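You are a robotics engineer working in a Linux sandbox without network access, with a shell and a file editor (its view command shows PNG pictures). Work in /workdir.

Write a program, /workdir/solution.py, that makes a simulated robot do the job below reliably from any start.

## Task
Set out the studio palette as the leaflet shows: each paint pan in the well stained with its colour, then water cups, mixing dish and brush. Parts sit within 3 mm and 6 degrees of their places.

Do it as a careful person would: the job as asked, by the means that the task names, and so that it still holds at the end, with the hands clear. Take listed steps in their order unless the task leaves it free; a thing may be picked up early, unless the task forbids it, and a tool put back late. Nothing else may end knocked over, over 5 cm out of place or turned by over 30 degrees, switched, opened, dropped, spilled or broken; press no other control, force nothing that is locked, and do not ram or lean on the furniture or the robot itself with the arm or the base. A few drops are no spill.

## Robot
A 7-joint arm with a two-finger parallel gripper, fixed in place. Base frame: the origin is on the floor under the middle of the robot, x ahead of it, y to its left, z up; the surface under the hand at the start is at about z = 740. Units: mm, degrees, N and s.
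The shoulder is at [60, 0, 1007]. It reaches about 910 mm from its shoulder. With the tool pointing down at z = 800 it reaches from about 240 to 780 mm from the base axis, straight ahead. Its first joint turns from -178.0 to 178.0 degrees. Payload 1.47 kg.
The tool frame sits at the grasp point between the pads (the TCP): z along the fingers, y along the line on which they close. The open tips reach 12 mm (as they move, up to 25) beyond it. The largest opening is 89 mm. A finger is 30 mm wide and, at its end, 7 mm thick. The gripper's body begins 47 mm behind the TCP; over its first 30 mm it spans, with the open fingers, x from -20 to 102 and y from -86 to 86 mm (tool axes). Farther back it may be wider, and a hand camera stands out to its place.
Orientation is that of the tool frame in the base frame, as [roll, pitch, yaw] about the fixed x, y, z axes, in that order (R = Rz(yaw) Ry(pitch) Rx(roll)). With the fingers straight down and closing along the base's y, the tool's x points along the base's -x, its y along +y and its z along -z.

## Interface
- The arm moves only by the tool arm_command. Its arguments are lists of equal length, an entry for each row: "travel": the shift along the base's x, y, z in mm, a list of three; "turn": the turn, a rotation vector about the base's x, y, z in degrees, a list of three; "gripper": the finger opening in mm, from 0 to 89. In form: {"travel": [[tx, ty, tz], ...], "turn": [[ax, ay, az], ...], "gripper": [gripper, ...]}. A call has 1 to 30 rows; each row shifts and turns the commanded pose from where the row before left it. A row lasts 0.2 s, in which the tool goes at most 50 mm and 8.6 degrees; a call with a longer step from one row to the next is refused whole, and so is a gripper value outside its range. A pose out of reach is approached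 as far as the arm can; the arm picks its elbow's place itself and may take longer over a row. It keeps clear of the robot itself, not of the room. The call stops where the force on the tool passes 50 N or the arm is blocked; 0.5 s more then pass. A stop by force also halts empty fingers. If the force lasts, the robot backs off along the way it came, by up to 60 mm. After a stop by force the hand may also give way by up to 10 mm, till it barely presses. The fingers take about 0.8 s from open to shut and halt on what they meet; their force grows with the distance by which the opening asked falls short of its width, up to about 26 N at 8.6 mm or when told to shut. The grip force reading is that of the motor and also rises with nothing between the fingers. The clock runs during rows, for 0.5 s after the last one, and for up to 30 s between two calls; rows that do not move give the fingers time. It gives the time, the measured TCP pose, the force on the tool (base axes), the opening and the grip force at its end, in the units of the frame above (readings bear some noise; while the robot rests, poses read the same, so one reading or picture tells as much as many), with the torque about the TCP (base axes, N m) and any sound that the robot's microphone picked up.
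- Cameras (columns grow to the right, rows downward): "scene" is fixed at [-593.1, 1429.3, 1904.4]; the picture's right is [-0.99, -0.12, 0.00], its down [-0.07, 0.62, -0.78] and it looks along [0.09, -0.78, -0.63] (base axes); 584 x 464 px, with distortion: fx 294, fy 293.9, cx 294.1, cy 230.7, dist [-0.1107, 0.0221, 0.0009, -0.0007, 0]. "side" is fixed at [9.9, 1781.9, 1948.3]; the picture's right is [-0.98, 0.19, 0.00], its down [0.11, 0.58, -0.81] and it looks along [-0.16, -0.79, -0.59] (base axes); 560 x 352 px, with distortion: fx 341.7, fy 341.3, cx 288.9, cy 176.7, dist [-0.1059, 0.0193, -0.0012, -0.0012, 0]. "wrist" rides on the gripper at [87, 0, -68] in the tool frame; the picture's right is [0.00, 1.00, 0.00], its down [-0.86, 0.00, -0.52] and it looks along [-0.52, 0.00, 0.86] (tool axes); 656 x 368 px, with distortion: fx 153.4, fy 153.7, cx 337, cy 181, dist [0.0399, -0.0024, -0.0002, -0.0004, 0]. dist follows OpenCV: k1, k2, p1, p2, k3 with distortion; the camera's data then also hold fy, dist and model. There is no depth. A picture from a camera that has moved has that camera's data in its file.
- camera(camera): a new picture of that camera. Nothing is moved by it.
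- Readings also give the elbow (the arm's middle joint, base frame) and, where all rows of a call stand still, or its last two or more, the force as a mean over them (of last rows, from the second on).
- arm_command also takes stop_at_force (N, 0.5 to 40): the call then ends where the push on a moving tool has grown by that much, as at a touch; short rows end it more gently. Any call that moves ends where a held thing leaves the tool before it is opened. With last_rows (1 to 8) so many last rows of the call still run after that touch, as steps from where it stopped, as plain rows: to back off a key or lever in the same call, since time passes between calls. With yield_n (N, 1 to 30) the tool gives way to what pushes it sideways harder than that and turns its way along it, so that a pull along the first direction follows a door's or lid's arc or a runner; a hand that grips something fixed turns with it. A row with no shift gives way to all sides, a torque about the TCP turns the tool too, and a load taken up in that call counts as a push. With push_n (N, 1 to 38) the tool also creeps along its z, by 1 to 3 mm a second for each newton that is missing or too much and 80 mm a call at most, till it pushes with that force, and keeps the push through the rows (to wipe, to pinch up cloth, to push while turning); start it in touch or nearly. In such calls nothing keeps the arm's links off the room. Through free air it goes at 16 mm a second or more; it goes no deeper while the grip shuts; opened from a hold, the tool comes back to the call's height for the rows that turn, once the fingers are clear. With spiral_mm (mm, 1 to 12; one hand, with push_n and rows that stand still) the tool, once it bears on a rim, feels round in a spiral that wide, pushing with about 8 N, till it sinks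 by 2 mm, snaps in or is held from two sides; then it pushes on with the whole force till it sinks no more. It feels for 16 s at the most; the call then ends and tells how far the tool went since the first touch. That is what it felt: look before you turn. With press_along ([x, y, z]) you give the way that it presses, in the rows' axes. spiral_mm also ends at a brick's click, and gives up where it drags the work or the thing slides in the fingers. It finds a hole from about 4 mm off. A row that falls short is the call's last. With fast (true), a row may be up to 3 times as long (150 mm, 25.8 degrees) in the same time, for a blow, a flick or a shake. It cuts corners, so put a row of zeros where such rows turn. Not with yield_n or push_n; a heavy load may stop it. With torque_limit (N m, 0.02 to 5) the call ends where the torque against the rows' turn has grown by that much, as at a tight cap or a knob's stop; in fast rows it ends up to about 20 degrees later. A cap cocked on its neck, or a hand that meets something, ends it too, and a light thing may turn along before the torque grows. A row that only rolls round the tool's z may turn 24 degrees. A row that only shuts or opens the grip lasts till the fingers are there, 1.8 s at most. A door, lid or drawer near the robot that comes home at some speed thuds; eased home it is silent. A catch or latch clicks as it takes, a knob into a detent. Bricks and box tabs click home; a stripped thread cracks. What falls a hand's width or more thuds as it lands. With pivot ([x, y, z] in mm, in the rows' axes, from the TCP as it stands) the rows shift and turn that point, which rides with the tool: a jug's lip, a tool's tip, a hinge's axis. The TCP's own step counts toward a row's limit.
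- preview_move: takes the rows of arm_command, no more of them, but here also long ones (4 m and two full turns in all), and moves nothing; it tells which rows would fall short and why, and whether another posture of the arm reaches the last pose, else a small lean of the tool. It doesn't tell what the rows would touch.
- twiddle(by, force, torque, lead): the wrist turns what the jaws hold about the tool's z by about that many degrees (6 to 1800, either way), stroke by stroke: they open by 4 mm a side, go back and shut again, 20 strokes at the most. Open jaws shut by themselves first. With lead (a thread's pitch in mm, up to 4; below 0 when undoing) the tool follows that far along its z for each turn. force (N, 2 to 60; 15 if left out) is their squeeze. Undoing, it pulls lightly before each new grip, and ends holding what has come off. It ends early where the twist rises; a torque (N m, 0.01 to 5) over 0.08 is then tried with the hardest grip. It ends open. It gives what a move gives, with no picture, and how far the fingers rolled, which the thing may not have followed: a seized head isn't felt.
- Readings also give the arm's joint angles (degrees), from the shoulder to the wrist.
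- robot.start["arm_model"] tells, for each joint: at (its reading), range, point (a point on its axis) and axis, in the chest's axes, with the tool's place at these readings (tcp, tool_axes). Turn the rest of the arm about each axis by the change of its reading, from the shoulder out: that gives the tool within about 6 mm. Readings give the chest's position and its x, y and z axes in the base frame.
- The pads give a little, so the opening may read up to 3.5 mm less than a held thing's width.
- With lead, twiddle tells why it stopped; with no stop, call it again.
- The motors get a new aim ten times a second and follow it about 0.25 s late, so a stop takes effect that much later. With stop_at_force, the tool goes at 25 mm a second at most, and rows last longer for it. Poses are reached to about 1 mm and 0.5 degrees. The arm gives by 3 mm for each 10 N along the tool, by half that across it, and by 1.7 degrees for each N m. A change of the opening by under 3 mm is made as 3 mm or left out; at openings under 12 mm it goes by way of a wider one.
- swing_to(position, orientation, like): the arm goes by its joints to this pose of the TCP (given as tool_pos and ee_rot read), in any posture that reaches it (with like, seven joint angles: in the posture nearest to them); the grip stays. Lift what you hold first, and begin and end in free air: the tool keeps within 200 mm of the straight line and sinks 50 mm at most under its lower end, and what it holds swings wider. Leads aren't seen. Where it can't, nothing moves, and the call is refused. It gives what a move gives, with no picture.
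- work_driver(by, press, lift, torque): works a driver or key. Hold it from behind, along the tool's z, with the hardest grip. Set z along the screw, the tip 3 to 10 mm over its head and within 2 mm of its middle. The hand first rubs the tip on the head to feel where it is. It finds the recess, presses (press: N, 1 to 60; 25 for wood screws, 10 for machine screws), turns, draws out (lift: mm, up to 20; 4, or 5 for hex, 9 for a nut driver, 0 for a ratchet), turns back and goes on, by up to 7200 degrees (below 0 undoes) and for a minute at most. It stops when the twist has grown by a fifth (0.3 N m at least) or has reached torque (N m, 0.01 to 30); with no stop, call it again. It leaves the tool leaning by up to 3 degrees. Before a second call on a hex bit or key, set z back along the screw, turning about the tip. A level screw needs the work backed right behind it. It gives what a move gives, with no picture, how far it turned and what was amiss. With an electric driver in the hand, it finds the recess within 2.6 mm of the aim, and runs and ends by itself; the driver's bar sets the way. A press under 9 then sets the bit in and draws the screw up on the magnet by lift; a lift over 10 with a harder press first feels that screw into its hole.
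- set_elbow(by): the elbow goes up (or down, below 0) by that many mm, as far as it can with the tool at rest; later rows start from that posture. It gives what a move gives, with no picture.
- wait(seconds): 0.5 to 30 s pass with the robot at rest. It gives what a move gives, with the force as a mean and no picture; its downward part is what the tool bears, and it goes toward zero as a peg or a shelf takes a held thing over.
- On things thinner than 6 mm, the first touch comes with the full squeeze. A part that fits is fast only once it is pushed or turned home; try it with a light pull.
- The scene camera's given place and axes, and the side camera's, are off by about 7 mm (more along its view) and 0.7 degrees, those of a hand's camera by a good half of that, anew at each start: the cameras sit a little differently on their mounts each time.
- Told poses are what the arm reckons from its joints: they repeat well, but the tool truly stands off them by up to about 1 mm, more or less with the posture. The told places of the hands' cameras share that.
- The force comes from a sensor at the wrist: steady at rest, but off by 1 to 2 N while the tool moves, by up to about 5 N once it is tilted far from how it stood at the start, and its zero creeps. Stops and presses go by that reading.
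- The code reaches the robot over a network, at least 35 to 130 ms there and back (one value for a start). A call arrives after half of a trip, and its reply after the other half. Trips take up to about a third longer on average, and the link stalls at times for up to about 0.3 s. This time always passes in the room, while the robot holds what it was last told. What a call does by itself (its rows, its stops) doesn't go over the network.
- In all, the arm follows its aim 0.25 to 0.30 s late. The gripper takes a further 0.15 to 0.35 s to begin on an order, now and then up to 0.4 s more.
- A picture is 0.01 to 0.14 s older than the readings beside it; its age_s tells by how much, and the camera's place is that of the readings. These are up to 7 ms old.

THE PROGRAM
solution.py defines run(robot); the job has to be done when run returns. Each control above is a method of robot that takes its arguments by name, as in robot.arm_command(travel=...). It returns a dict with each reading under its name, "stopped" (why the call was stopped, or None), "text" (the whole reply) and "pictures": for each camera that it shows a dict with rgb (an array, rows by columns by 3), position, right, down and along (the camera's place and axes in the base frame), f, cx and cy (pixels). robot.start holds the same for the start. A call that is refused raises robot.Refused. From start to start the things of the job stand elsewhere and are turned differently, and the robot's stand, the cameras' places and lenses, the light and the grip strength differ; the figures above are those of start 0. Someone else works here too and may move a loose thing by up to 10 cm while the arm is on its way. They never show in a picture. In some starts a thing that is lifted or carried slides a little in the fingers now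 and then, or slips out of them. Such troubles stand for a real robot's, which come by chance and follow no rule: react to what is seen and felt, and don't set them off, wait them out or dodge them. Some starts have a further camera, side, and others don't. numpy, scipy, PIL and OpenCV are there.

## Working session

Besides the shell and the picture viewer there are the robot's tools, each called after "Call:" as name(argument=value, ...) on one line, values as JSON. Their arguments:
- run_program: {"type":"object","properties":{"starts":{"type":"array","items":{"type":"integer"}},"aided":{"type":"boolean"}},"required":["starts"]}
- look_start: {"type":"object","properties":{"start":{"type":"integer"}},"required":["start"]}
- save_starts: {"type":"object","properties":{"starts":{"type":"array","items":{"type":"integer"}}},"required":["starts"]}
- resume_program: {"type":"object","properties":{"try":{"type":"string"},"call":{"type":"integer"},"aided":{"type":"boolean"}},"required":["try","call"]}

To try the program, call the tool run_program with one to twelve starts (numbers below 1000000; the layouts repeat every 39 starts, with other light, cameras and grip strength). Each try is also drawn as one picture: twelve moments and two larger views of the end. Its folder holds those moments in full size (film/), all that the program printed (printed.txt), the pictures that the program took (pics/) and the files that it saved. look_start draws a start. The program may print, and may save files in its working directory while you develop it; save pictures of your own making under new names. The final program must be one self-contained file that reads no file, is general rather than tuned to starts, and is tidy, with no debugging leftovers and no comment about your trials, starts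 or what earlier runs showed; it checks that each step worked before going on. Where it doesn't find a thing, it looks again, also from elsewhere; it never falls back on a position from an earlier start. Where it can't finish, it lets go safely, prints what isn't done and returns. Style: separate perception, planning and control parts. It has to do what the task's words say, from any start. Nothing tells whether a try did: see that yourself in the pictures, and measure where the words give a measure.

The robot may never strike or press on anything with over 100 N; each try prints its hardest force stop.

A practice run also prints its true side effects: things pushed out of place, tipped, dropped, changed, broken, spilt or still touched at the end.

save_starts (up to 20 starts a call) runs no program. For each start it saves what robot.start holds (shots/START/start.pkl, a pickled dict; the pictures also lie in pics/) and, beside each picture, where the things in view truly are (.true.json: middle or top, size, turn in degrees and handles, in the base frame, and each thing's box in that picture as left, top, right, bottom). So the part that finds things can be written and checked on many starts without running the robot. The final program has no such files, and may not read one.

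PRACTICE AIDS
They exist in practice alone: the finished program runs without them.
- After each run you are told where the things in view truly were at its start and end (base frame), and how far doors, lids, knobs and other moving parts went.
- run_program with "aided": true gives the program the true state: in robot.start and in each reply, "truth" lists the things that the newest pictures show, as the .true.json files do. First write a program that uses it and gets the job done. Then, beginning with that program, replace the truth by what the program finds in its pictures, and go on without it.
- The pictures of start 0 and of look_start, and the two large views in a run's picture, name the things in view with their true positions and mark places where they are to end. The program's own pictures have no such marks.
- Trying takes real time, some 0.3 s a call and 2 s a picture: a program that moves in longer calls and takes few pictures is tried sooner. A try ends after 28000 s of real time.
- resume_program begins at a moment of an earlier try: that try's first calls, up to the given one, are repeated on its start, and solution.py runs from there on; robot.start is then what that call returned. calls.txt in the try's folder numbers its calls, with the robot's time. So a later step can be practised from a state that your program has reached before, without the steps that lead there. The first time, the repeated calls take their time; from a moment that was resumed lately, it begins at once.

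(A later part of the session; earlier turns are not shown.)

```bash
cd /workdir && ls && wc -l src/*.py && cat dev/build.sh dev/log.py dev/trace.py dev/ed.py dev/lg.sh
```

```text
dev
pics
runs
shots
solution.py
src
start0
view
   91 src/00_head.py
   86 src/10_shapes.py
  184 src/15_solids.py
  274 src/20_view.py
  137 src/25_ground.py
  362 src/30_parts.py
  137 src/40_kinematics.py
  179 src/50_grips.py
  140 src/60_arm.py
   71 src/65_hand.py
  374 src/70_job.py
 2035 total
#!/bin/bash
# build.sh [tail]: concatenates the parts
cd /workdir; cat src/[0-9]*.py > dev/sol.py
cp dev/sol.py solution.py
for t in "$@"; do cat dev/$t >> solution.py; done


BUDGET = [900, 1500]


class _Logged:
    def __init__(s, robot):
        import time
        s._r = robot; s.start = robot.start; s.Refused = robot.Refused; s.last = robot.start
        s.n = 0; s.shots = []; s.truth = robot.start.get('truth'); s.f = open('log.txt', 'w'); s.t0 = time.time(); s.tag = ''

    def note(s, *a):
        print(*a, file=s.f, flush=True)

    def __getattr__(s, name):
        import time, pickle
        def call(**k):
            s.n += 1
            if s.n > BUDGET[0] or time.time() - s.t0 > BUDGET[1]: raise RuntimeError('dev budget')
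            opts = {a: b for a, b in k.items() if a not in ('travel', 'turn', 'gripper', 'position', 'orientation', 'like')}
            try:
                r = getattr(s._r, name)(**k)
            except s.Refused as e:
                s.note('  #%d' % s.n, name, 'REFUSED', e); raise
            if r.get('truth'): s.truth = r['truth']
            if name == 'camera':
                d = dict(r['pictures'][k['camera']]); d.update(tool_pos=s.last['tool_pos'], ee_rot=s.last['ee_rot'], width=s.last['width'], truth=r.get('truth'), tag=s.tag, call=s.n)
                d['rgb'] = cv2.imencode('.png', d['rgb'])[1]
                with open('shots.pkl', 'ab') as f: pickle.dump(d, f)
                s.note('  #%d shot %d %s' % (s.n, len(s.shots), s.tag)); s.shots.append(1)
            elif name == 'preview_move':
                if 'short' in r['text']: s.note('  #%d' % s.n, r['text'][:200])
            else:
                s.last = r
                extra = [l for l in r['text'].split('\n') if l.split(':')[0] not in ('time', 'tool_pos', 'ee_rot', 'contact_force', 'wrist_torque', 'width', 'gripper_force', 'joint angles', 'elbow', 'chest position', 'chest axes') and not l.startswith('joints allow')]
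                s.note('  #%d %.0fs' % (s.n, time.time() - s.t0), name[:5], len(k.get('travel', [])), opts or '', r['tool_pos'], r['ee_rot'], 'F', r['contact_force'], 'w', r['width'], r['gripper_force'], 'q', [round(a) for a in r['joint angles']], ' '.join(extra)[:260])
            return r
        return call


_run = run


def _fmt(x, job):
    if isinstance(x, Part):
        G = job.ground
        return '<%s %s tilt %.0f yaw %.0f s%.2f>' % (x.shape.kind, np.round(G.local(x.centre), 1).tolist(), x.tilt, bearing(x.pose[:3, 0]) - bearing(G.palette[:3, 0]), x.score)
    if isinstance(x, Plan):
        return '<plan %.1f w%.0f tz%s %s>' % (x.cost, x.width, np.round(x.grip[:3, 2], 2).tolist(), 'home' if x.home is not None else 'stage lean %.0f' % angle_between(x.release[:3, 2], -Z))
    if isinstance(x, View): return 'V'
    if isinstance(x, np.ndarray): return str(np.round(x[:3, 3] if x.shape == (4, 4) else x, 1).tolist())
    if isinstance(x, (list, tuple)): return '[' + ' '.join(_fmt(a, job) for a in x) + ']'
    if isinstance(x, float): return '%.2f' % x
    return str(x)


def run(robot):
    import time, pickle, traceback
    R = _Logged(robot); S = {}; G = globals(); depth = [0]; t0 = time.time(); events = []
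    init = Job.__init__
    def __init__(s, r): init(s, r); S['job'] = s
    Job.__init__ = __init__
    def dump():
        j = S['job']
        if j.ground: pickle.dump(dict(P=j.ground.palette, err=j.arm.mount.error, place=j.arm.mount.place, frame=j.ground.frame, truth=R.truth, parts={n: p.pose for n, p in j.parts.items()}), open('cal.pkl', 'wb'))
    def wrap_(owner, name, after=None, quiet=False):
        f = getattr(owner, name) if owner else G[name]
        def g(*a, **k):
            j = S['job']; args = a[1:] if owner else a
            if not quiet: R.note('>' * (depth[0] + 1), name, _fmt(args, j), '#%d %.0fs' % (R.n, time.time() - t0)); old = R.tag; R.tag = name + ':' + (args[0] if args and isinstance(args[0], str) else old.split(':')[-1])
            depth[0] += 1
            try: r = f(*a, **k)
            except Trouble as e:
                R.note('!' * depth[0], name, 'TROUBLE', e)
                if not getattr(e, 'told', 0): e.told = 1; events.append('%s %s #%d' % (R.tag, e, R.n))
                raise
            finally:
                depth[0] -= 1
                if not quiet: R.tag = old
            R.note('<' * (depth[0] + 1), name, _fmt(r, j), after(j, args, r) if after else '')
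            return r
        setattr(owner, name, g) if owner else G.__setitem__(name, g)
    def ev(text): events.append('%s #%d' % (text, R.n)); return ''
    def stock(j, a, r):
        dump(); m = [n for n in HOMES if n not in j.parts]
        if m or S.get('surveyed'): ev('survey missing %s' % m)
        S['surveyed'] = 1
        return '\n' + '\n'.join('=   %s %s' % (n, _fmt(p, j)) for n, p in j.parts.items())
    wrap_(Job, 'find_palette', lambda j, a, r: (dump(), np.round(j.ground.palette[:3, 3], 1), np.round(j.arm.mount.error, 2)))
    wrap_(Job, 'survey', stock)
    for n in ('find_palette_again', 'seek', 'pick', 'put_home', 'free_the_hand', 'set_out'): wrap_(Job, n)
    wrap_(Job, 'set_down', lambda j, a, r: ev('staged ' + a[0]))
    wrap_(Job, 'clear_the_way', lambda j, a, r: ev('cleared for ' + a[0]))
    wrap_(Job, 'doubtful', lambda j, a, r: (dump(), ev('doubtful %s' % r) if r else ''))
    wrap_(Job, 'sits_right', lambda j, a, r: '%s %s %s %s' % (a[0], _fmt(S['fit'], j), off_home(a[0], S['fit'], j.ground.palette).round(1), '' if r or len(a[1]) > 1 else ev('unseated ' + a[0])), True)
    wrap_(Hand, 'take', lambda j, a, r: _fmt(j.hand.held, j))
    def dh(h): return '%s p%.1f' % ((h[:3, 3] - S['held'][:3, 3]).round(1), turn_vector(h[:3, :3] @ S['held'][:3, :3].T)[1])
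    wrap_(Hand, 'look', lambda j, a, r: 'held %s | firm %.2f slid %.2f %s %s' % (dh(j.hand.held), S['prev'].score, S['fit'].score, dh(inverse(r.tool) @ S['fit'].pose), ev('slid %s %s' % (R.tag.split(':')[-1], dh(j.hand.held))) if np.abs(difference(S['held'], j.hand.held)).max() > 1.5 else ''), True)
    wrap_(Job, 'lay_palette', lambda j, a, r: np.round(difference(j.ground.frame, a[0]), 1), True)
    wrap_(Hand, 'lower', lambda j, a, r: ev('short %.1f %s' % (r, R.tag.split(':')[-1])) if r > 2 else '', True)
    wrap_(Hand, 'jiggle', lambda j, a, r: ev('jiggled %.1f' % r), True)
    wrap_(None, 'palette_nearby', lambda j, a, r: np.round(difference(a[1], r[0]), 2), True)
    wrap_(None, 'confirmed', lambda j, a, r: 'best %s' % _fmt(S.get('best'), j), True)
    wrap_(None, 'recognise', None, True)
    fo = Arm.follow
    def follow(s, poses, **k):
        r = fo(s, poses, **k); d = difference(poses[-1], s.tool)
        if r and np.abs(d).max() > 1: R.note('    off', d.round(1))
        return r
    Arm.follow = follow
    fp, br, tk = G['fit_part'], G['best_reading'], Hand.take
    def fit(*a, **k): S['prev'] = S.get('fit'); S['fit'] = fp(*a, **k); return S['fit']
    def best(*a, **k): S['best'] = br(*a, **k); return S['best']
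    def take(s, *a): tk(s, *a); S['held'] = s.held
    G['fit_part'], G['best_reading'], Hand.take = fit, best, take
    try: _run(R)
    except Exception: R.note(traceback.format_exc()); print(traceback.format_exc()[-200:])
    R.note('EVENTS', '; '.join(events))
    print('%.0fs' % (time.time() - t0), '; '.join(events)[:500])
def sub(f,a,b,n=1):
    f='/workdir/'+f; s=open(f).read(); assert s.count(a)>=1,(f,a); open(f,'w').write(s.replace(a,b) if n==0 else s.replace(a,b,n))
def between(f,a,b,new):
    f='/workdir/'+f; s=open(f).read(); i=s.index(a); j=s.index(b,i) if b else len(s); open(f,'w').write(s[:i]+new+s[j:])
#!/bin/bash
# lg.sh run from to : compact log between two call numbers
python3 - "$@" <<'P'
import sys,re
r,a,b=sys.argv[1],int(sys.argv[2]),int(sys.argv[3]); n=0
for l in open('/workdir/runs/'+r+'/log.txt'):
    m=re.match(r'  #(\d+)',l)
    if m: n=int(m[1])
    if a<=n<=b:
        l=re.sub(r' q \[[^\]]*\]','',l) if len(sys.argv)<5 else l
        l=re.sub(r' \d+s arm_c','',l); l=re.sub(r'stopped in row (\d+): the force on the tool changed.*',r'STOP\1',l); l=l.replace("{'stop_at_force': ",'sf').replace(', ',' ').replace('mean force','mF')
        print(l.rstrip()[:190])
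P
```

```bash
cd /workdir && cat src/00_head.py src/10_shapes.py src/15_solids.py
```

```text
"""Sets out the studio palette: paint pans, water cups, mixing dish and brush.

The file has five parts: geometry and the shapes of things, perception (the
wrist camera), planning (postures, grips, places), control (the arm) and the
job itself.  Lengths are in mm and angles in degrees; a pose is a 4 x 4 matrix.
"""
import collections
import contextlib
import copy
import functools
import itertools

import cv2
import numpy as np
from scipy.optimize import linear_sum_assignment
from scipy.spatial.transform import Rotation

# =============================================================================
# Geometry
# =============================================================================

X, Y, Z = np.eye(3)


def unit(v):
    v = np.asarray(v, float)
    return v / (np.linalg.norm(v, axis=-1, keepdims=True) + 1e-12)


def turn(vector):
    """Rotation matrix of a rotation vector in degrees."""
    return cv2.Rodrigues(np.radians(np.asarray(vector, float)))[0]


def turn_vector(matrix):
    return Rotation.from_matrix(matrix).as_rotvec(degrees=True)


def angle_between(a, b):
    return float(np.degrees(np.arccos(np.clip(unit(a) @ unit(b), -1, 1))))


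def bearing(v):
    return float(np.degrees(np.arctan2(v[1], v[0])))


def wrap(angle, period=360.0):
    return (angle + period / 2) % period - period / 2


def pose(position=(0, 0, 0), rotation=None):
    t = np.eye(4)
    t[:3, 3] = position
    if rotation is not None:
        t[:3, :3] = rotation
    return t


def inverse(t):
    return pose(-t[:3, 3] @ t[:3, :3], t[:3, :3].T)


def carry(t, points):
    """Points of a pose's own frame, given in the frame that the pose is told in."""
    return np.asarray(points, float) @ t[:3, :3].T + t[:3, 3]


def shifted(t, by):
    return pose(t[:3, 3] + by, t[:3, :3])


def nudged(t, step):
    """A pose shifted by step[:3] and turned by step[3:], in its own axes."""
    return t @ pose(step[:3], turn(step[3:6]))


def difference(a, b):
    """The step that nudges pose a to pose b."""
    d = inverse(a) @ b
    return np.r_[d[:3, 3], turn_vector(d[:3, :3])]


def hand_axes(heading, lean=0.0):
    """Tool axes pointing down, camera toward the heading, fingers leaning that way."""
    return turn(Z * heading) @ turn(-Y * lean) @ np.diag([1.0, -1.0, -1.0])


def corners(low, high):
    return np.array(list(itertools.product(*zip(low, high))), float)


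# =============================================================================
# The things, as the leaflet shows them
# =============================================================================

# The palette's frame lies in its top face: x to the right, y toward the back row.
TABLE_GUESS = 740.0
PALETTE_LOW, PALETTE_HIGH = np.array([-153.0, -132.0]), np.array([153.0, 103.0])
MAT_LEVEL, TABLE_LEVEL, WELL_DEPTH = -13.0, -24.0, 7.0
PLAY = 0.7
TALLEST = 300.0
MAT_GREY = 130.0

PAN_SIZE = np.array([26.0, 38.0, 16.0])
CUP_RADIUS, CUP_HEIGHT = 19.0, 34.0
DISH_SIZE = np.array([116.0, 80.0, 30.0])
TAB_SIZE = np.array([7.0, 42.0, 14.0])

# The pan wells in the leaflet's order: x, y, turn and the colour printed for each.
PAN_WELLS = {
    "grey": (92, 72, 0, (125, 130, 145)),
    "black": (46, 72, 0, (45, 45, 48)),
    "blue": (0, 72, 0, (45, 60, 185)),
    "teal": (-46, 72, 0, (45, 160, 165)),
    "green": (-92, 72, 0, (55, 135, 50)),
    "white": (-122, 23, 90, (225, 230, 238)),
    "beige": (-122, -23, 90, (205, 175, 140)),
    "purple": (122, -23, 90, (95, 45, 150)),
    "brown": (122, 23, 90, (92, 62, 46)),
    "yellow": (-92, -72, 0, (210, 200, 33)),
    "gold": (-46, -72, 0, (190, 140, 35)),
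    "orange": (0, -72, 0, (218, 116, 33)),
    "red": (46, -72, 0, (200, 35, 40)),
    "pink": (92, -72, 0, (210, 98, 153)),
}
CUP_WELLS = ((64.0, 24.0), (64.0, -24.0))
DISH_WELL = (-30.0, 0.0)
BRUSH_RADIUS, CRADLE_HEIGHT = 5.4, 9.6
FORK_X, FORK_Y, FORK_SADDLE, FORK_TOP = 28.0, -114.7, 5.5, 15.0


def ring(radius, z, count):
    """Points of a level circle and their outward directions."""
    a = np.linspace(0, 2 * np.pi, count, endpoint=False)
    out = np.c_[np.cos(a), np.sin(a), np.zeros(count)]
    return out * radius + Z * z, out


def frame_line(width, length, z, spacing, share=0.8):
    """Points on the sides of a level rectangle and their outward directions."""
    points, out = [], []
    for across, along, half, run in ((X, Y, width / 2, length), (Y, X, length / 2, width)):
        steps = np.linspace(-0.5, 0.5, max(2, round(run * share / spacing) + 1)) * run * share
        for side in (-1, 1):
            points += [across * side * half + along * s + Z * z for s in steps]
            out += [across * side] * len(steps)
    return np.array(points), np.array(out)


def palette_edges():
    """The edges of the palette's top face: points and the way to their bright side."""
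    pieces = []
    for x, y, angle, _ in PAN_WELLS.values():
        width, length = (PAN_SIZE[1::-1] if angle else PAN_SIZE[:2]) + 2 * PLAY
        points, out = frame_line(width, length, 0, 6, 0.7)
        pieces.append((points + (x, y, 0), out))
    for x, y in CUP_WELLS:
        points, out = ring(CUP_RADIUS + PLAY, 0, 20)
        pieces.append((points + (x, y, 0), out))
    points, out = frame_line(*(DISH_SIZE[:2] + 2 * PLAY), 0, 6, 0.9)
    pieces.append((points + (*DISH_WELL, 0), out))
    points, out = frame_line(*(PALETTE_HIGH - PALETTE_LOW), 0, 7, 0.85)
    pieces.append((points + (*(PALETTE_HIGH + PALETTE_LOW) / 2, 0), -out))
    return tuple(np.vstack(column) for column in zip(*pieces))


# The hand, in the tool's frame.
CAMERA_PLACE = np.array([87.0, 0.0, -68.0])
CAMERA_AXIS = unit([-0.52, 0.0, 0.86])
OPEN = 89.0


def tip_reach(opening):
    """How far the fingertips stand beyond the TCP; they swing on an arc."""
    return float(np.sqrt(52.0 ** 2 - (opening / 2 - 10.0) ** 2) - 26.6)


RIDGE, STEP, EDGE = range(3)
ANY_WAY = (0.0, 0.0, 0.0, -1.0)


def box_ring(width, length, z):
    return np.array([(x * width / 2, y * length / 2, z)
                     for x, y in ((1, -1), (1, 1), (-1, 1), (-1, -1))])


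def round_rings(profile, count):
    return [ring(radius, z, count)[0] for radius, z in profile]


class Shape:
    """A kind of part: a solid of level rings (top first) and the lines that pictures show of it.

    A line is a bright RIDGE, a STEP toward a paler side, or just an EDGE.  It
    shows when the camera is on the side of both its gates and when the first
    three numbers of "lit", a direction, point upward by more than the fourth.
    The rests are the ways in which the part may lie, each with its period of turn.
    """

    def __init__(self, kind, rings, rests, grain):
        self.kind, self.rests, self.grain = kind, rests, grain
        self.rings = np.array(rings, float)
        self.is_round = self.rings.shape[1] > 4
        self.radius = float(np.linalg.norm(self.rings, axis=2).max())
        self.ahead = np.roll(self.rings, -1, 1)
        walls = unit(np.cross(self.rings[1:] - self.rings[:-1], (self.ahead - self.rings)[:-1]))
        cap = np.broadcast_to(Z, walls[:1].shape)
        self.faces = np.concatenate([cap, walls, -cap])
        self.skin = self._skin()
        self.pieces = [self.skin]
        self.half = np.abs(self.skin).max(0)
        self._lines = []

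    def _skin(self):
        """Points all over the solid's wall."""
        points = []
        for upper, lower in zip(self.rings, self.rings[1:]):
            for share in np.linspace(0, 1, int(abs(upper[0, 2] - lower[0, 2]) / 7) + 2):
                level = upper + (lower - upper) * share
                for a, b in zip(level, np.roll(level, -1, 0)):
                    points += list(np.linspace(a, b, int(np.linalg.norm(b - a) / 7) + 1, endpoint=False))
        return np.unique(np.round(points, 2), axis=0)

    def ring_edges(self, level):
        """The edges of a ring: both ends, the face above and the face below."""
        return zip(self.rings[level], self.ahead[level], self.faces[level], self.faces[level + 1])

    def wall_edges(self, level):
        """The edges that run down from a ring: both ends and both faces."""
        faces = self.faces[level + 1]
        return zip(self.rings[level], self.rings[level + 1], np.roll(faces, 1, 0), faces)

    def line(self, a, b, look, toward, gates, weight, lit=ANY_WAY):
        length = np.linalg.norm(b - a)
        count = max(1, round(length / (4 * self.grain)))
        for share in (np.arange(count) + 0.5) / count:
            self._lines.append((a + (b - a) * share, unit(b - a), toward, gates, look,
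                                weight * length / count, lit))

    def outline(self, edges, look, weight, inward=False, lit=None):
        """Lines where edges bound the part's picture; lit is the least rise of the face seen."""
        for a, b, one, other in edges:
            for seen, unseen in ((one, other), (other, one)):
                self.line(a, b, look, (one + other) * (-1 if inward else 1), (seen, -unseen), weight,
                          ANY_WAY if lit is None else (*seen, lit))

    def creases(self, edges, weight):
        """Lines between two faces in sight, of which the upper one is paler."""
        for a, b, one, other in edges:
            for upper, lower in ((one, other), (other, one)):
                self.line(a, b, STEP, upper - lower, (upper, lower), weight, (*unit(upper - lower), 0.2))

    def rim(self, inward, downward, weight, lit=ANY_WAY):
        """A bright line round the top, which reaches so far onto the top and down the wall."""
        for a, b, _, out in self.ring_edges(0):
            for top, wall in ((1, 1), (1, -1), (-1, 1))[:3 if downward else 2]:
                middle = -(out * inward * (top > 0) + Z * downward * (wall > 0)) / 2
                self.line(a + middle, b + middle, RIDGE, out + Z, (top * Z, wall * out), weight, lit)

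    def band(self, level, z, paler, weight, lit=None):
        """A step round the wall below a ring, paler upward (1) or downward (-1)."""
        upper, lower = self.rings[level], self.rings[level + 1]
        points = upper + (lower - upper) * (z - upper[0, 2]) / (lower[0, 2] - upper[0, 2])
        for a, b, out in zip(points, np.roll(points, -1, 0), self.faces[level + 1]):
            self.line(a, b, STEP, paler * Z, (out, out), weight, ANY_WAY if lit is None else (*out, lit))

    def finished(self):
        (self.points, self.along, self.toward, self.gates, self.looks, self.weights,
         self.lit) = (np.array(column) for column in zip(*self._lines))
        return self

    def weights_from(self, eyes, ups):
        """How much each line counts from eyes, with ups pointing up; both in the shape's frame."""
        shown = ups @ self.lit[:, :3].T > self.lit[:, 3]
        for gate in (self.gates[:, 0], self.gates[:, 1]):
            shown &= eyes @ gate.T > (gate * self.points).sum(1)
        return self.weights * shown * np.sqrt(np.abs(1 - (unit(eyes) @ self.along.T) ** 2))


def pan_shape(rim, band):
    """Deep paint sets off a pan's white rim; any paint but white shows as a band on its walls."""
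    width, length, height = PAN_SIZE
    rings = [box_ring(width, length, height / 2), box_ring(width, length, 3 - height / 2),
             box_ring(width - 3.6, length - 3.6, -height / 2)]
    rests = [(np.eye(3), 180), (turn(Y * 90), 360), (turn(Y * 59), 360),
             (turn(X * 90), 360), (turn(Y * 180), 180)]
    shape = Shape("pan", rings, rests, 1.25)
    lower = [*shape.wall_edges(1), *shape.ring_edges(1), *shape.ring_edges(2)]
    if band:
        shape.band(0, -1.5, -1, 0.8)
    if rim:
        shape.rim(1.5, 1.2, 1.0)
        shape.outline(shape.wall_edges(0), EDGE, 0.5)
    else:
        upper = [*shape.ring_edges(0), *shape.wall_edges(0)]
        shape.outline(upper, STEP, 1.0, True, 0.35)
        shape.creases(upper, 1.0)
        shape.outline(upper, EDGE, 0.15)
    shape.outline(lower, STEP, 0.8, True, 0.35)
    shape.creases([*shape.wall_edges(1), *shape.ring_edges(2)], 0.6)
    shape.outline(lower, EDGE, 0.15)
    return shape.finished()


def cup_shape():
    """Polished steel: a standing cup shows only its rim, a lying one its ends and dark mouth."""
    top = CUP_HEIGHT / 2
    rings = round_rings([(CUP_RADIUS, top), (CUP_RADIUS, 3 - top), (CUP_RADIUS - 1.8, -top)], 24)
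    shape = Shape("cup", rings, [(np.eye(3), 0), (turn(Y * 90), 360)], 1.25)
    shape.rim(1.2, 0.0, 1.0, (*Z, 0.5))
    for a, b, _, out in shape.ring_edges(0):
        shape.line(a, b, STEP, -Z, (-Z, out), 1.0, (*unit(out - Z * 0.5), 0.5))
        shape.line(a - 1.2 * out, b - 1.2 * out, STEP, out, (Z, Z), 0.8)
    for a, b, bevel, _ in shape.ring_edges(2):
        out = unit(bevel * (1, 1, 0))
        shape.line(a, b, STEP, Z, (bevel, bevel), 1.0, (*unit(out - Z * 0.3), 0.5))
    for a, b, one, other in shape.wall_edges(0):
        for gates in ((one, -other), (-one, other)):
            shape.line(a, b, EDGE, one, gates, 0.25, (*-Z, -0.5))
    return shape.finished()


def dish_shape():
    length, width, height = DISH_SIZE
    rings = [box_ring(length, width, height / 2 - TAB_SIZE[2]), box_ring(length, width, -height / 2)]
    shape = Shape("dish", rings, [(np.eye(3), 180)], 2.2)
    shape.rim(2.5, 0.0, 1.0)
    tab = box_ring(*TAB_SIZE[:2], height / 2)
    for a, b in zip(tab, np.roll(tab, -1, 0)):
        shape.line(a, b, EDGE, np.cross(b - a, Z), (Z, Z), 0.6)
    shape.pieces.append(np.vstack([tab, tab - Z * TAB_SIZE[2]]))
    return shape.finished()


def brush_shape():
    """The brush lies along its z, the bristles at the lower end."""
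    profile = [(2.8, 85), (BRUSH_RADIUS, 35), (BRUSH_RADIUS, -36), (4.8, -61.5), (4.8, -72), (1.0, -85)]
    shape = Shape("brush", round_rings(profile, 12), [(turn(Y * 90), 360)], 1.7)
    shape.outline([*shape.wall_edges(0), *shape.wall_edges(1)], STEP, 1.0)
    shape.outline([*shape.wall_edges(3), *shape.wall_edges(4)], STEP, 1.5)
    shape.outline(shape.ring_edges(0), STEP, 4.0)
    shape.band(1, -36, -1, 4.0, 0.3)
    shape.band(2, -61.5, 1, 4.0, 0.3)
    return shape.finished()


PAINTED_PAN, PALE_PAN, WHITE_PAN = pan_shape(True, True), pan_shape(False, True), pan_shape(False, False)
CUP, DISH, BRUSH = cup_shape(), dish_shape(), brush_shape()
CUPS = ("first cup", "second cup")
SHAPES = {name: {"white": WHITE_PAN, "beige": PALE_PAN}.get(name, PAINTED_PAN) for name in PAN_WELLS}
SHAPES.update({CUPS[0]: CUP, CUPS[1]: CUP, "mixing dish": DISH, "brush": BRUSH})

# Where each part belongs, in the palette's frame and in the order of the work.
HOMES = {name: pose((x, y, PAN_SIZE[2] / 2 - WELL_DEPTH), turn(Z * angle))
         for name, (x, y, angle, _) in PAN_WELLS.items()}
HOMES.update({name: pose((*well, CUP_HEIGHT / 2 - WELL_DEPTH)) for name, well in zip(CUPS, CUP_WELLS)})
HOMES["mixing dish"] = pose((*DISH_WELL, DISH_SIZE[2] / 2 - WELL_DEPTH))
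HOMES["brush"] = pose((0, FORK_Y, FORK_SADDLE + BRUSH_RADIUS), turn(Y * 90))
STAGES = (tuple(PAN_WELLS), CUPS, ("mixing dish",), ("brush",))
```

```bash
cd /workdir && cat src/20_view.py src/25_ground.py
```

```text
# =============================================================================
# Perception: pictures
# =============================================================================


class Mount:
    """The wrist camera's told place on the hand, and how far it truly sits off it (in its own axes)."""

    def __init__(self, picture, tool):
        self.place = carry(inverse(tool), picture["position"])
        self.error = np.zeros(6)


class View:
    """A picture of the wrist camera with the state of the hand that took it."""

    def __init__(self, picture, tool, opening, mount):
        self.rgb = np.asarray(picture["rgb"], np.float32)
        axes = np.array([picture["right"], picture["down"], picture["along"]], float).T
        self.told = pose(carry(tool, mount.place), Rotation.from_matrix(axes).as_matrix())
        self.focal = np.array([picture["f"], picture.get("fy", picture["f"])])
        self.middle = np.array([picture["cx"], picture["cy"]])
        self.distortion = picture.get("dist", [0.0] * 5)
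        self.tool, self.opening, self.mount = tool, opening, mount
        self.smooth = cv2.GaussianBlur(self.rgb, (0, 0), 0.6)
        tone = np.log(self.smooth + 30)
        self.tone = np.dstack([tone, tone.min(2)])
        self.busy = cv2.dilate(np.sqrt(np.abs(cv2.cornerMinEigenVal(tone.min(2), 21))), np.ones((15, 15)))
        self.refresh()

    def refresh(self):
        """Takes over the newest knowledge of the camera's mount."""
        self.camera = nudged(self.told, self.mount.error)
        self.eye = self.camera[:3, 3]
        self.clear = self._unhidden()

    def project(self, points, camera=None):
        camera = self.camera if camera is None else camera
        local = (points - camera[:3, 3]) @ camera[:3, :3]
        depth = np.maximum(local[..., 2], 1e-3)
        x, y = local[..., 0] / depth, local[..., 1] / depth
        k1, k2, p1, p2, k3 = self.distortion
        r = np.minimum(x * x + y * y, 9.0)
        u = x * k + 2 * p1 * x * y + p2 * (r + 2 * x * x)
        v = y * k + 2 * p2 * x * y + p1 * (r + 2 * y * y)
        return np.stack([u, v], -1) * self.focal + self.middle

    def _unhidden(self):
        """The pixels that the hand does not cover."""
        mask = np.ones(self.rgb.shape[:2], np.uint8)
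        half, tip = self.opening / 2, tip_reach(self.opening)
        pieces = [corners((-20, -60, -70), (30, 60, -43))]
        for side in (-1, 1):
            knuckle = corners((-17, side * (half - 1), tip - 62), (17, side * (half + 19), tip - 38))
            pieces.append(np.vstack([corners((-12, side * (half - 1), tip - 1),
                                             (12, side * (half + 8), tip + 1)),
                                     corners((-16, side * (half - 1), tip - 40),
                                             (16, side * (half + 11), tip - 16))]))
            pieces.append(np.vstack([knuckle, corners((-20, side * 10, -70), (22, side * 60, -60))]))
        for piece in pieces:
            outline = np.clip(self.project(carry(self.tool, piece)), -2000, 2000)
            cv2.fillConvexPoly(mask, cv2.convexHull(np.round(outline).astype(np.int32)), 0)
        mask[:2], mask[-2:], mask[:, :2], mask[:, -2:] = 0, 0, 0, 0
        return mask

    def without(self, parts):
        """The same picture with what these parts cover left out."""
        view = copy.copy(self)
        view.clear = self.clear.copy()
        for piece in (piece for part in parts for piece in part.pieces()):
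            if carry(inverse(self.camera), piece)[:, 2].min() > 15:
                outline = cv2.convexHull(np.round(self.project(piece)).astype(np.int32))
                cv2.fillConvexPoly(view.clear, outline, 0)
        return view

    def above(self, point):
        """The same picture down to a little below a point."""
        view = copy.copy(self)
        view.clear = self.clear * (np.arange(len(self.clear)) < self.project(point)[1] + 5)[:, None]
        return view

    def shows(self, pixels):
        return pick(self.clear, pixels) > 0

    def flattened(self, points):
        """The colours at a grid of points, and where they are in sight."""
        pixels = self.project(points)
        return sample(self.rgb, pixels), self.shows(pixels)


def sample(image, pixels, mode=cv2.INTER_LINEAR):
    """An image's values at pixels of shape (rows, columns, 2)."""
    pixels = np.clip(pixels, -50, 5000).astype(np.float32)
    return cv2.remap(image, pixels, None, mode, borderMode=cv2.BORDER_REPLICATE)


def pick(image, pixels):
    """An image's values at the nearest pixels."""
    column = np.clip(pixels[..., 0] + 0.5, 0, image.shape[1] - 1).astype(np.intp)
    row = np.clip(pixels[..., 1] + 0.5, 0, image.shape[0] - 1).astype(np.intp)
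    return image[row, column]


def level_grid(frame, low, high, z, step):
    """Points of a level patch of a frame: rows run along its y, columns along its x."""
    x, y = np.meshgrid(np.arange(low[0], high[0], step), np.arange(low[1], high[1], step))
    return carry(frame, np.stack([x, y, np.full_like(x, z, dtype=float)], -1))


def crossings(view, points, along, toward):
    """Pixels of edge points and the picture's directions across the edges."""
    pixels = view.project(points)
    run = unit(view.project(points + 0.1 * along) - pixels)
    across = np.stack([-run[..., 1], run[..., 0]], -1)
    side = ((view.project(points + 0.1 * toward) - pixels) * across).sum(-1)
    return pixels, across * np.where(side < 0, -1.0, 1.0)[..., None]


def best_peaks(response, offsets):
    """Place and height of the highest inner peak of each row of responses."""
    inner = response[:, 1:-1]
    peak = (inner >= response[:, :-2]) & (inner > response[:, 2:])
    index = np.where(peak, inner, -1e9).argmax(1) + 1
    rows = np.arange(len(response))
    a, b, c = (response[rows, index + k] for k in (-1, 0, 1))
    part = np.clip(0.5 * (a - c) / np.minimum(a - 2 * b + c, -1e-6), -1, 1)
    return offsets[index] + part * (offsets[1] - offsets[0]), np.where(peak.any(1), b, 0.0)


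def solve(residuals, start, spread, softness, trust=1.0, rounds=4):
    """Robust least squares about a prior of zero; gives the values and the residuals."""
    values = np.array(start, float)
    free = np.nonzero(spread)[0]
    prior = np.diag(1.0 / np.asarray(spread, float)[free] ** 2)
    misfit = residuals(values)
    steps = np.eye(len(values))[free] * 0.01
    slope = np.stack([(residuals(values + step) - misfit) / 0.01 for step in steps], 1)
    for _ in range(rounds):
        weight = trust / (1 + (misfit / softness) ** 2) ** 2 / softness ** 2
        change = np.linalg.solve((slope.T * weight) @ slope + prior,
                                 -(slope.T * weight) @ misfit - prior @ values[free])
        values[free] += change
        misfit = misfit + slope @ change
    return values, misfit


# =============================================================================
# Perception: the palette, and the camera's mount
# =============================================================================

EDGE_POINTS, EDGE_BRIGHT = palette_edges()


def opponent(rgb):
    """Lightness and two colour contrasts."""
    r, g, b = np.moveaxis(np.asarray(rgb, np.float32), -1, 0)
    return np.stack([(r + g + b) / 3, r - g, (r + g) / 2 - b], -1)


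def palette_pattern(step, radius):
    """The palette on its mat from above, with the palette's origin in the middle."""
    size = 2 * radius + 1
    fine = 4
    image = np.full((size * fine, size * fine, 3), (110, 120, 130), np.float32)

    def paint(low, high, colour):
        a, b = (tuple(int(v) for v in np.round((np.array(c) / step + radius + 0.5) * fine))
                for c in (low, high))
        cv2.rectangle(image, a, b, colour, -1)

    paint(PALETTE_LOW, PALETTE_HIGH, (205, 205, 205))
    for x, y, angle, colour in PAN_WELLS.values():
        half = (PAN_SIZE[1::-1] if angle else PAN_SIZE[:2]) / 2
        paint((x, y) - half, (x, y) + half, colour)
    return cv2.resize(image, (size, size), interpolation=cv2.INTER_AREA)


def spot_palette(view, z=TABLE_GUESS - TABLE_LEVEL):
    """Rough pose of the palette in a picture and how well it matches (0 to 1)."""
    step, radius = 6.0, 30
    low = np.array([-500.0, -1000.0])
    fine, seen = view.flattened(level_grid(np.eye(4), low - step / 3, (1102, 1002), z, step / 3))

    def detail(rgb, valid):
        flat = opponent(rgb) * valid[..., None]
        around = cv2.GaussianBlur(flat, (0, 0), 5) / (cv2.GaussianBlur(valid, (0, 0), 5)[..., None] + 1e-3)
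        return ((flat - around) * valid[..., None]).astype(np.float32)

    valid = (cv2.blur(seen.astype(np.float32), (3, 3))[1::3, 1::3] > 0.99).astype(np.float32)
    image = detail(cv2.blur(fine, (3, 3))[1::3, 1::3], valid)
    pattern = palette_pattern(step, radius)
    pattern = detail(pattern, np.ones(pattern.shape[:2], np.float32))
    best = (0.0, np.eye(4))
    for angle in range(0, 360, 5):
        spin = cv2.getRotationMatrix2D((radius, radius), -angle, 1)
        turned = cv2.warpAffine(pattern, spin, pattern.shape[:2])
        match = cv2.matchTemplate(image, turned, cv2.TM_CCORR)
        row, column = np.unravel_index(match.argmax(), match.shape)
        window = image[row:row + len(turned), column:column + len(turned)]
        score = match[row, column] / (np.linalg.norm(window) * np.linalg.norm(turned) + 1e-6)
        if score > best[0]:
            x, y = low + step * (np.array([column, row]) + radius)
            best = (float(score), pose((x, y, z), turn(Z * angle)))
    return best[1], best[0]


def palette_marks(view, palette, reach, slide=0):
    """Where a picture shows the palette's edges: indices, pixels and directions.

    With slide, the whole outline is first shifted by up to so many pixels.
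    """
    points, bright = carry(palette, EDGE_POINTS), EDGE_BRIGHT @ palette[:3, :3].T
    pixels, across = crossings(view, points, np.cross(bright, palette[:3, 2]), bright)
    good = view.shows(pixels - 2 * across) & view.shows(pixels + 2 * across)
    index = np.nonzero(good)[0]
    pixels, across = pixels[index], across[index]
    if len(index) < 10:
        return index[:0], pixels[:0], across[:0]
    grey = view.smooth.mean(2)
    if slide:
        shifts = np.array(list(itertools.product(range(-slide, slide + 1), repeat=2)))
        trial = pixels + shifts[:, None]
        gain = sample(grey, trial + 2 * across) - sample(grey, trial - 2 * across)
        pixels = pixels + shifts[np.clip(gain, -30, 30).sum(1).argmax()]
    offsets = np.arange(-reach, reach + 0.01, 0.25)
    line = pixels[:, None] + across[:, None] * offsets[:, None]
    rise = (sample(grey, line + across[:, None] / 2, cv2.INTER_CUBIC)
            - sample(grey, line - across[:, None] / 2, cv2.INTER_CUBIC))
    offset, height = best_peaks(rise, offsets)
    found = height > 5
    return index[found], (pixels + across * offset[:, None])[found], across[found]


def fit_palette(views, palette, mount, spread, stages):
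    """Fits the camera's mount and the palette's pose, which may be off by spread, to pictures.

    Gives the pose and the share of the edge points that were met.
    """
    base = palette
    values = np.r_[mount.error, np.zeros(6)]
    for reach, slide in stages:
        marks = [palette_marks(v, palette, reach, slide * (v is views[-1])) for v in views]

        def residuals(trial):
            points = carry(nudged(base, trial[6:]), EDGE_POINTS)
            return np.concatenate([
                ((v.project(points[i], nudged(v.told, trial[:6])) - seen) * across).sum(1)
                for v, (i, seen, across) in zip(views, marks)])

        for softness in (8, 3, 1.5) if slide else (reach / 3,):
            values, misfit = solve(residuals, values, spread, softness)
        palette = nudged(base, values[6:])
        if spread[0]:
            mount.error = values[:6].copy()
            for view in views:
                view.refresh()
    expected = sum(v.shows(v.project(carry(palette, EDGE_POINTS))).sum() for v in views)
    return palette, float((np.abs(misfit) < 1).sum() / max(expected, 1))


def calibrate(views, palette, mount, height_known=False):
    """The palette's pose from several pictures (the newest last), along with the camera's mount."""
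    spread = [4, 4, 6, 0.4, 0.4, 0.4, 30, 30, 0 if height_known else 10, 0, 0, 10]
    return fit_palette(views, palette, mount, spread, ((4, 12), (4, 0), (3, 0), (2, 0), (2, 0)))


def palette_nearby(view, palette, far=False):
    """The palette's pose as one picture shows it, which also takes out the arm's small errors."""
    spread = [0] * 6 + ([20, 20, 0, 0, 0, 8] if far else [2, 2, 0, 0, 0, 0.5])
    stages = ((4, 12 * far), (2.5, 0), (2, 0))
    return fit_palette([view], palette, view.mount, spread, stages)


# =============================================================================
# Perception: the ground
# =============================================================================


def mosaic(views, points):
    """The colours at a grid of points, each the median of the three best views of it."""
    colours, merits = [], []
    for view in views:
        colour, seen = view.flattened(points)
        sight = view.eye - points
        colours.append(colour)
        merits.append(seen * sight[..., 2] / (sight ** 2).sum(-1))
    best = np.argsort(-np.array(merits), 0)[:3]
    colours = np.take_along_axis(np.array(colours), best[..., None], 0)
    seen = np.take_along_axis(np.array(merits), best, 0) > 0
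    return np.median(np.where(seen[..., None], colours, colours[:1]), 0), seen[0]


class Ground:
    """The heights of table, mat and palette, and of the tall things that stand behind them.

    Its maps keep the frame that the palette had when they were made.
    """

    LOW, HIGH = np.array([-700, -400]), np.array([700, 500])

    def __init__(self, palette, views=None):
        """Without pictures, all that lies well behind the palette counts as tall."""
        self.frame = self.palette = palette
        self.bare = np.full((self.HIGH - self.LOW)[::-1], TABLE_LEVEL, np.float32)
        if views:
            self.mat_low, self.mat_high = self._mat_outline(views)
            self.tall = self._tall_things(views)
            white = np.median(mosaic(views, level_grid(palette, PALETTE_LOW, PALETTE_HIGH, 0, 5))[0], (0, 1))
            self.cast = white / white.mean()
            self.paint(self.bare, carry(palette, corners((*self.mat_low, 0), (*self.mat_high, 0))), MAT_LEVEL)
        else:
            self.tall = self.bare.copy()
            self.tall[int(PALETTE_HIGH[1] + 115 - self.LOW[1]):] = TALLEST
        self.lay_palette(palette)

    def lay_palette(self, palette):
        """Takes the palette, which may slide on the mat, to lie at this pose."""
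        self.palette, self.floor = palette, self.bare.copy()

        def box(middle, half, level):
            self.paint(self.floor, carry(palette, box_ring(*np.multiply(half, 2), 0) + (*middle, 0)), level)

        box((PALETTE_HIGH + PALETTE_LOW) / 2, (PALETTE_HIGH - PALETTE_LOW) / 2, 0.0)
        box(DISH_WELL, DISH_SIZE[:2] / 2 + 2, -WELL_DEPTH)
        for x, y, angle, _ in PAN_WELLS.values():
            box((x, y), (PAN_SIZE[1::-1] if angle else PAN_SIZE[:2]) / 2 + 2, -WELL_DEPTH)
        for well in CUP_WELLS:
            self.paint(self.floor, carry(palette, ring(CUP_RADIUS + 2, 0, 24)[0] + (*well, 0)), -WELL_DEPTH)
        for x in (-FORK_X, FORK_X):
            box((x, FORK_Y), (3, 12), FORK_TOP)
            box((x, FORK_Y), (4, 7), FORK_SADDLE)

    def paint(self, heights, points, level):
        """Sets a map of heights to a level within the outline of some points."""
        cells = np.round(self.local(points)[:, :2] - self.LOW).astype(np.int32)
        return cv2.fillConvexPoly(heights, cv2.convexHull(cells), float(level))

    def _mat_outline(self, views):
        """The first long straight edge on each side of the palette."""
        step, low, high = 2.0, np.array([-520.0, -320.0]), np.array([520.0, 320.0])
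        picture, seen = mosaic(views, level_grid(self.frame, low, high, MAT_LEVEL, step))
        tone = cv2.GaussianBlur(np.log(picture + 10), (0, 0), 0.8)
        hue = tone - 0.7 * tone.mean(2, keepdims=True)
        outline = np.zeros((2, 2))
        for axis in (0, 1):
            rise = np.linalg.norm(np.gradient(hue, axis=1 - axis), axis=2) * seen
            across = np.arange(low[1 - axis], high[1 - axis], step)
            span = np.abs(across) < 130 if axis == 0 else np.abs(np.abs(across) - 240) < 80
            profile = np.median(np.compress(span, rise, axis), axis)
            places = np.arange(low[axis], high[axis], step)
            for side, (sign, start) in enumerate(((-1, PALETTE_LOW[axis]), (1, PALETTE_HIGH[axis]))):
                outward = np.nonzero(sign * (places - start) > 25)[0][::sign]
                first = np.argmax(profile[outward] > 0.3 * profile[outward].max())
                outline[side, axis] = places[outward[first + profile[outward[first:first + 3]].argmax()]]
        return outline

    def _tall_things(self, views):
        """Heights for the leaflet and other large pale things beyond the mat, which lean back."""
        step = 5
        points = level_grid(self.frame, self.LOW, self.HIGH, TABLE_LEVEL, step)
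        picture, seen = mosaic(views, points)
        hue = picture / (picture.mean(2, keepdims=True) + 1)
        tint = np.linalg.norm(hue - np.median(hue[seen & self.is_on_palette(points)], 0), axis=2)
        behind = self.local(points)[..., 1] - self.mat_high[1]
        table = np.median(tint[seen & (behind > 15) & (behind < 45)])
        pale = (behind > 15) & (~seen | (tint < 0.5 * table))
        pale = cv2.morphologyEx(pale.astype(np.uint8), cv2.MORPH_OPEN, np.ones((3, 3), np.uint8))
        count, labels, stats, _ = cv2.connectedComponentsWithStats(pale)
        large = np.isin(labels, 1 + np.nonzero(stats[1:, cv2.CC_STAT_AREA] * step ** 2 > 6000)[0])
        large = np.maximum.accumulate(large, 0).astype(np.uint8)
        depth = cv2.distanceTransform(cv2.dilate(large, np.ones((3, 3), np.uint8)), cv2.DIST_L2, 3)
        heights = np.minimum(TABLE_LEVEL + depth * step * 4, TALLEST).astype(np.float32)
        return cv2.resize(heights, self.bare.shape[::-1], interpolation=cv2.INTER_LINEAR)

    def light(self, view):
        """How bright a picture is, by the mat, and the colour of its light, by the palette."""
        points = level_grid(self.frame, self.mat_low + 5, self.mat_high - 5, MAT_LEVEL, 10)
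        colours, seen = view.flattened(points)
        seen &= ~self.is_on_palette(points, 15)
        return self.cast * (np.median(colours[seen]) / MAT_GREY if seen.sum() > 20 else 1.0)

    def local(self, points):
        return carry(inverse(self.frame), points)

    def height(self, points, heights=None):
        """The height of the floor (or of another map of heights) under points."""
        cells = self.local(points)[..., :2] - self.LOW
        return pick(self.floor if heights is None else heights, cells) + self.frame[2, 3]

    def downhill(self, point, radius):
        """The way in which the floor steps down round a point, or None where it is level."""
        around, out = ring(radius, 0, 24)
        slope = -self.height(point + around) @ out
        return unit(slope) if np.linalg.norm(slope) > 15 else None

    def rest_heights(self, shape, rotations, spots):
        """For each rotation, the heights at which a part meets the floor with its middle over spots."""
        skin = shape.skin @ rotations.transpose(0, 2, 1)
        lowest = np.argsort(skin[..., 2], 1)[:, :len(shape.skin) * 2 // 3:len(shape.skin) // 60 + 1]
        skin = np.take_along_axis(skin, lowest[..., None], 1)
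        stride = (1, self.floor.shape[1])
        cells = (np.round(skin @ self.frame[:3, :2]) @ stride).astype(np.int32)[..., None] \
            + (np.round(self.local(spots)[:, :2] - self.LOW) @ stride).astype(np.int32)
        return (self.floor.take(cells, mode="clip") - skin[..., 2:].astype(np.float32)).max(1) + self.frame[2, 3]

    def is_on_palette(self, point, margin=0.0):
        spot = carry(inverse(self.palette), point)[..., :2]
        return ((spot > PALETTE_LOW - margin) & (spot < PALETTE_HIGH + margin)).all(-1)
```

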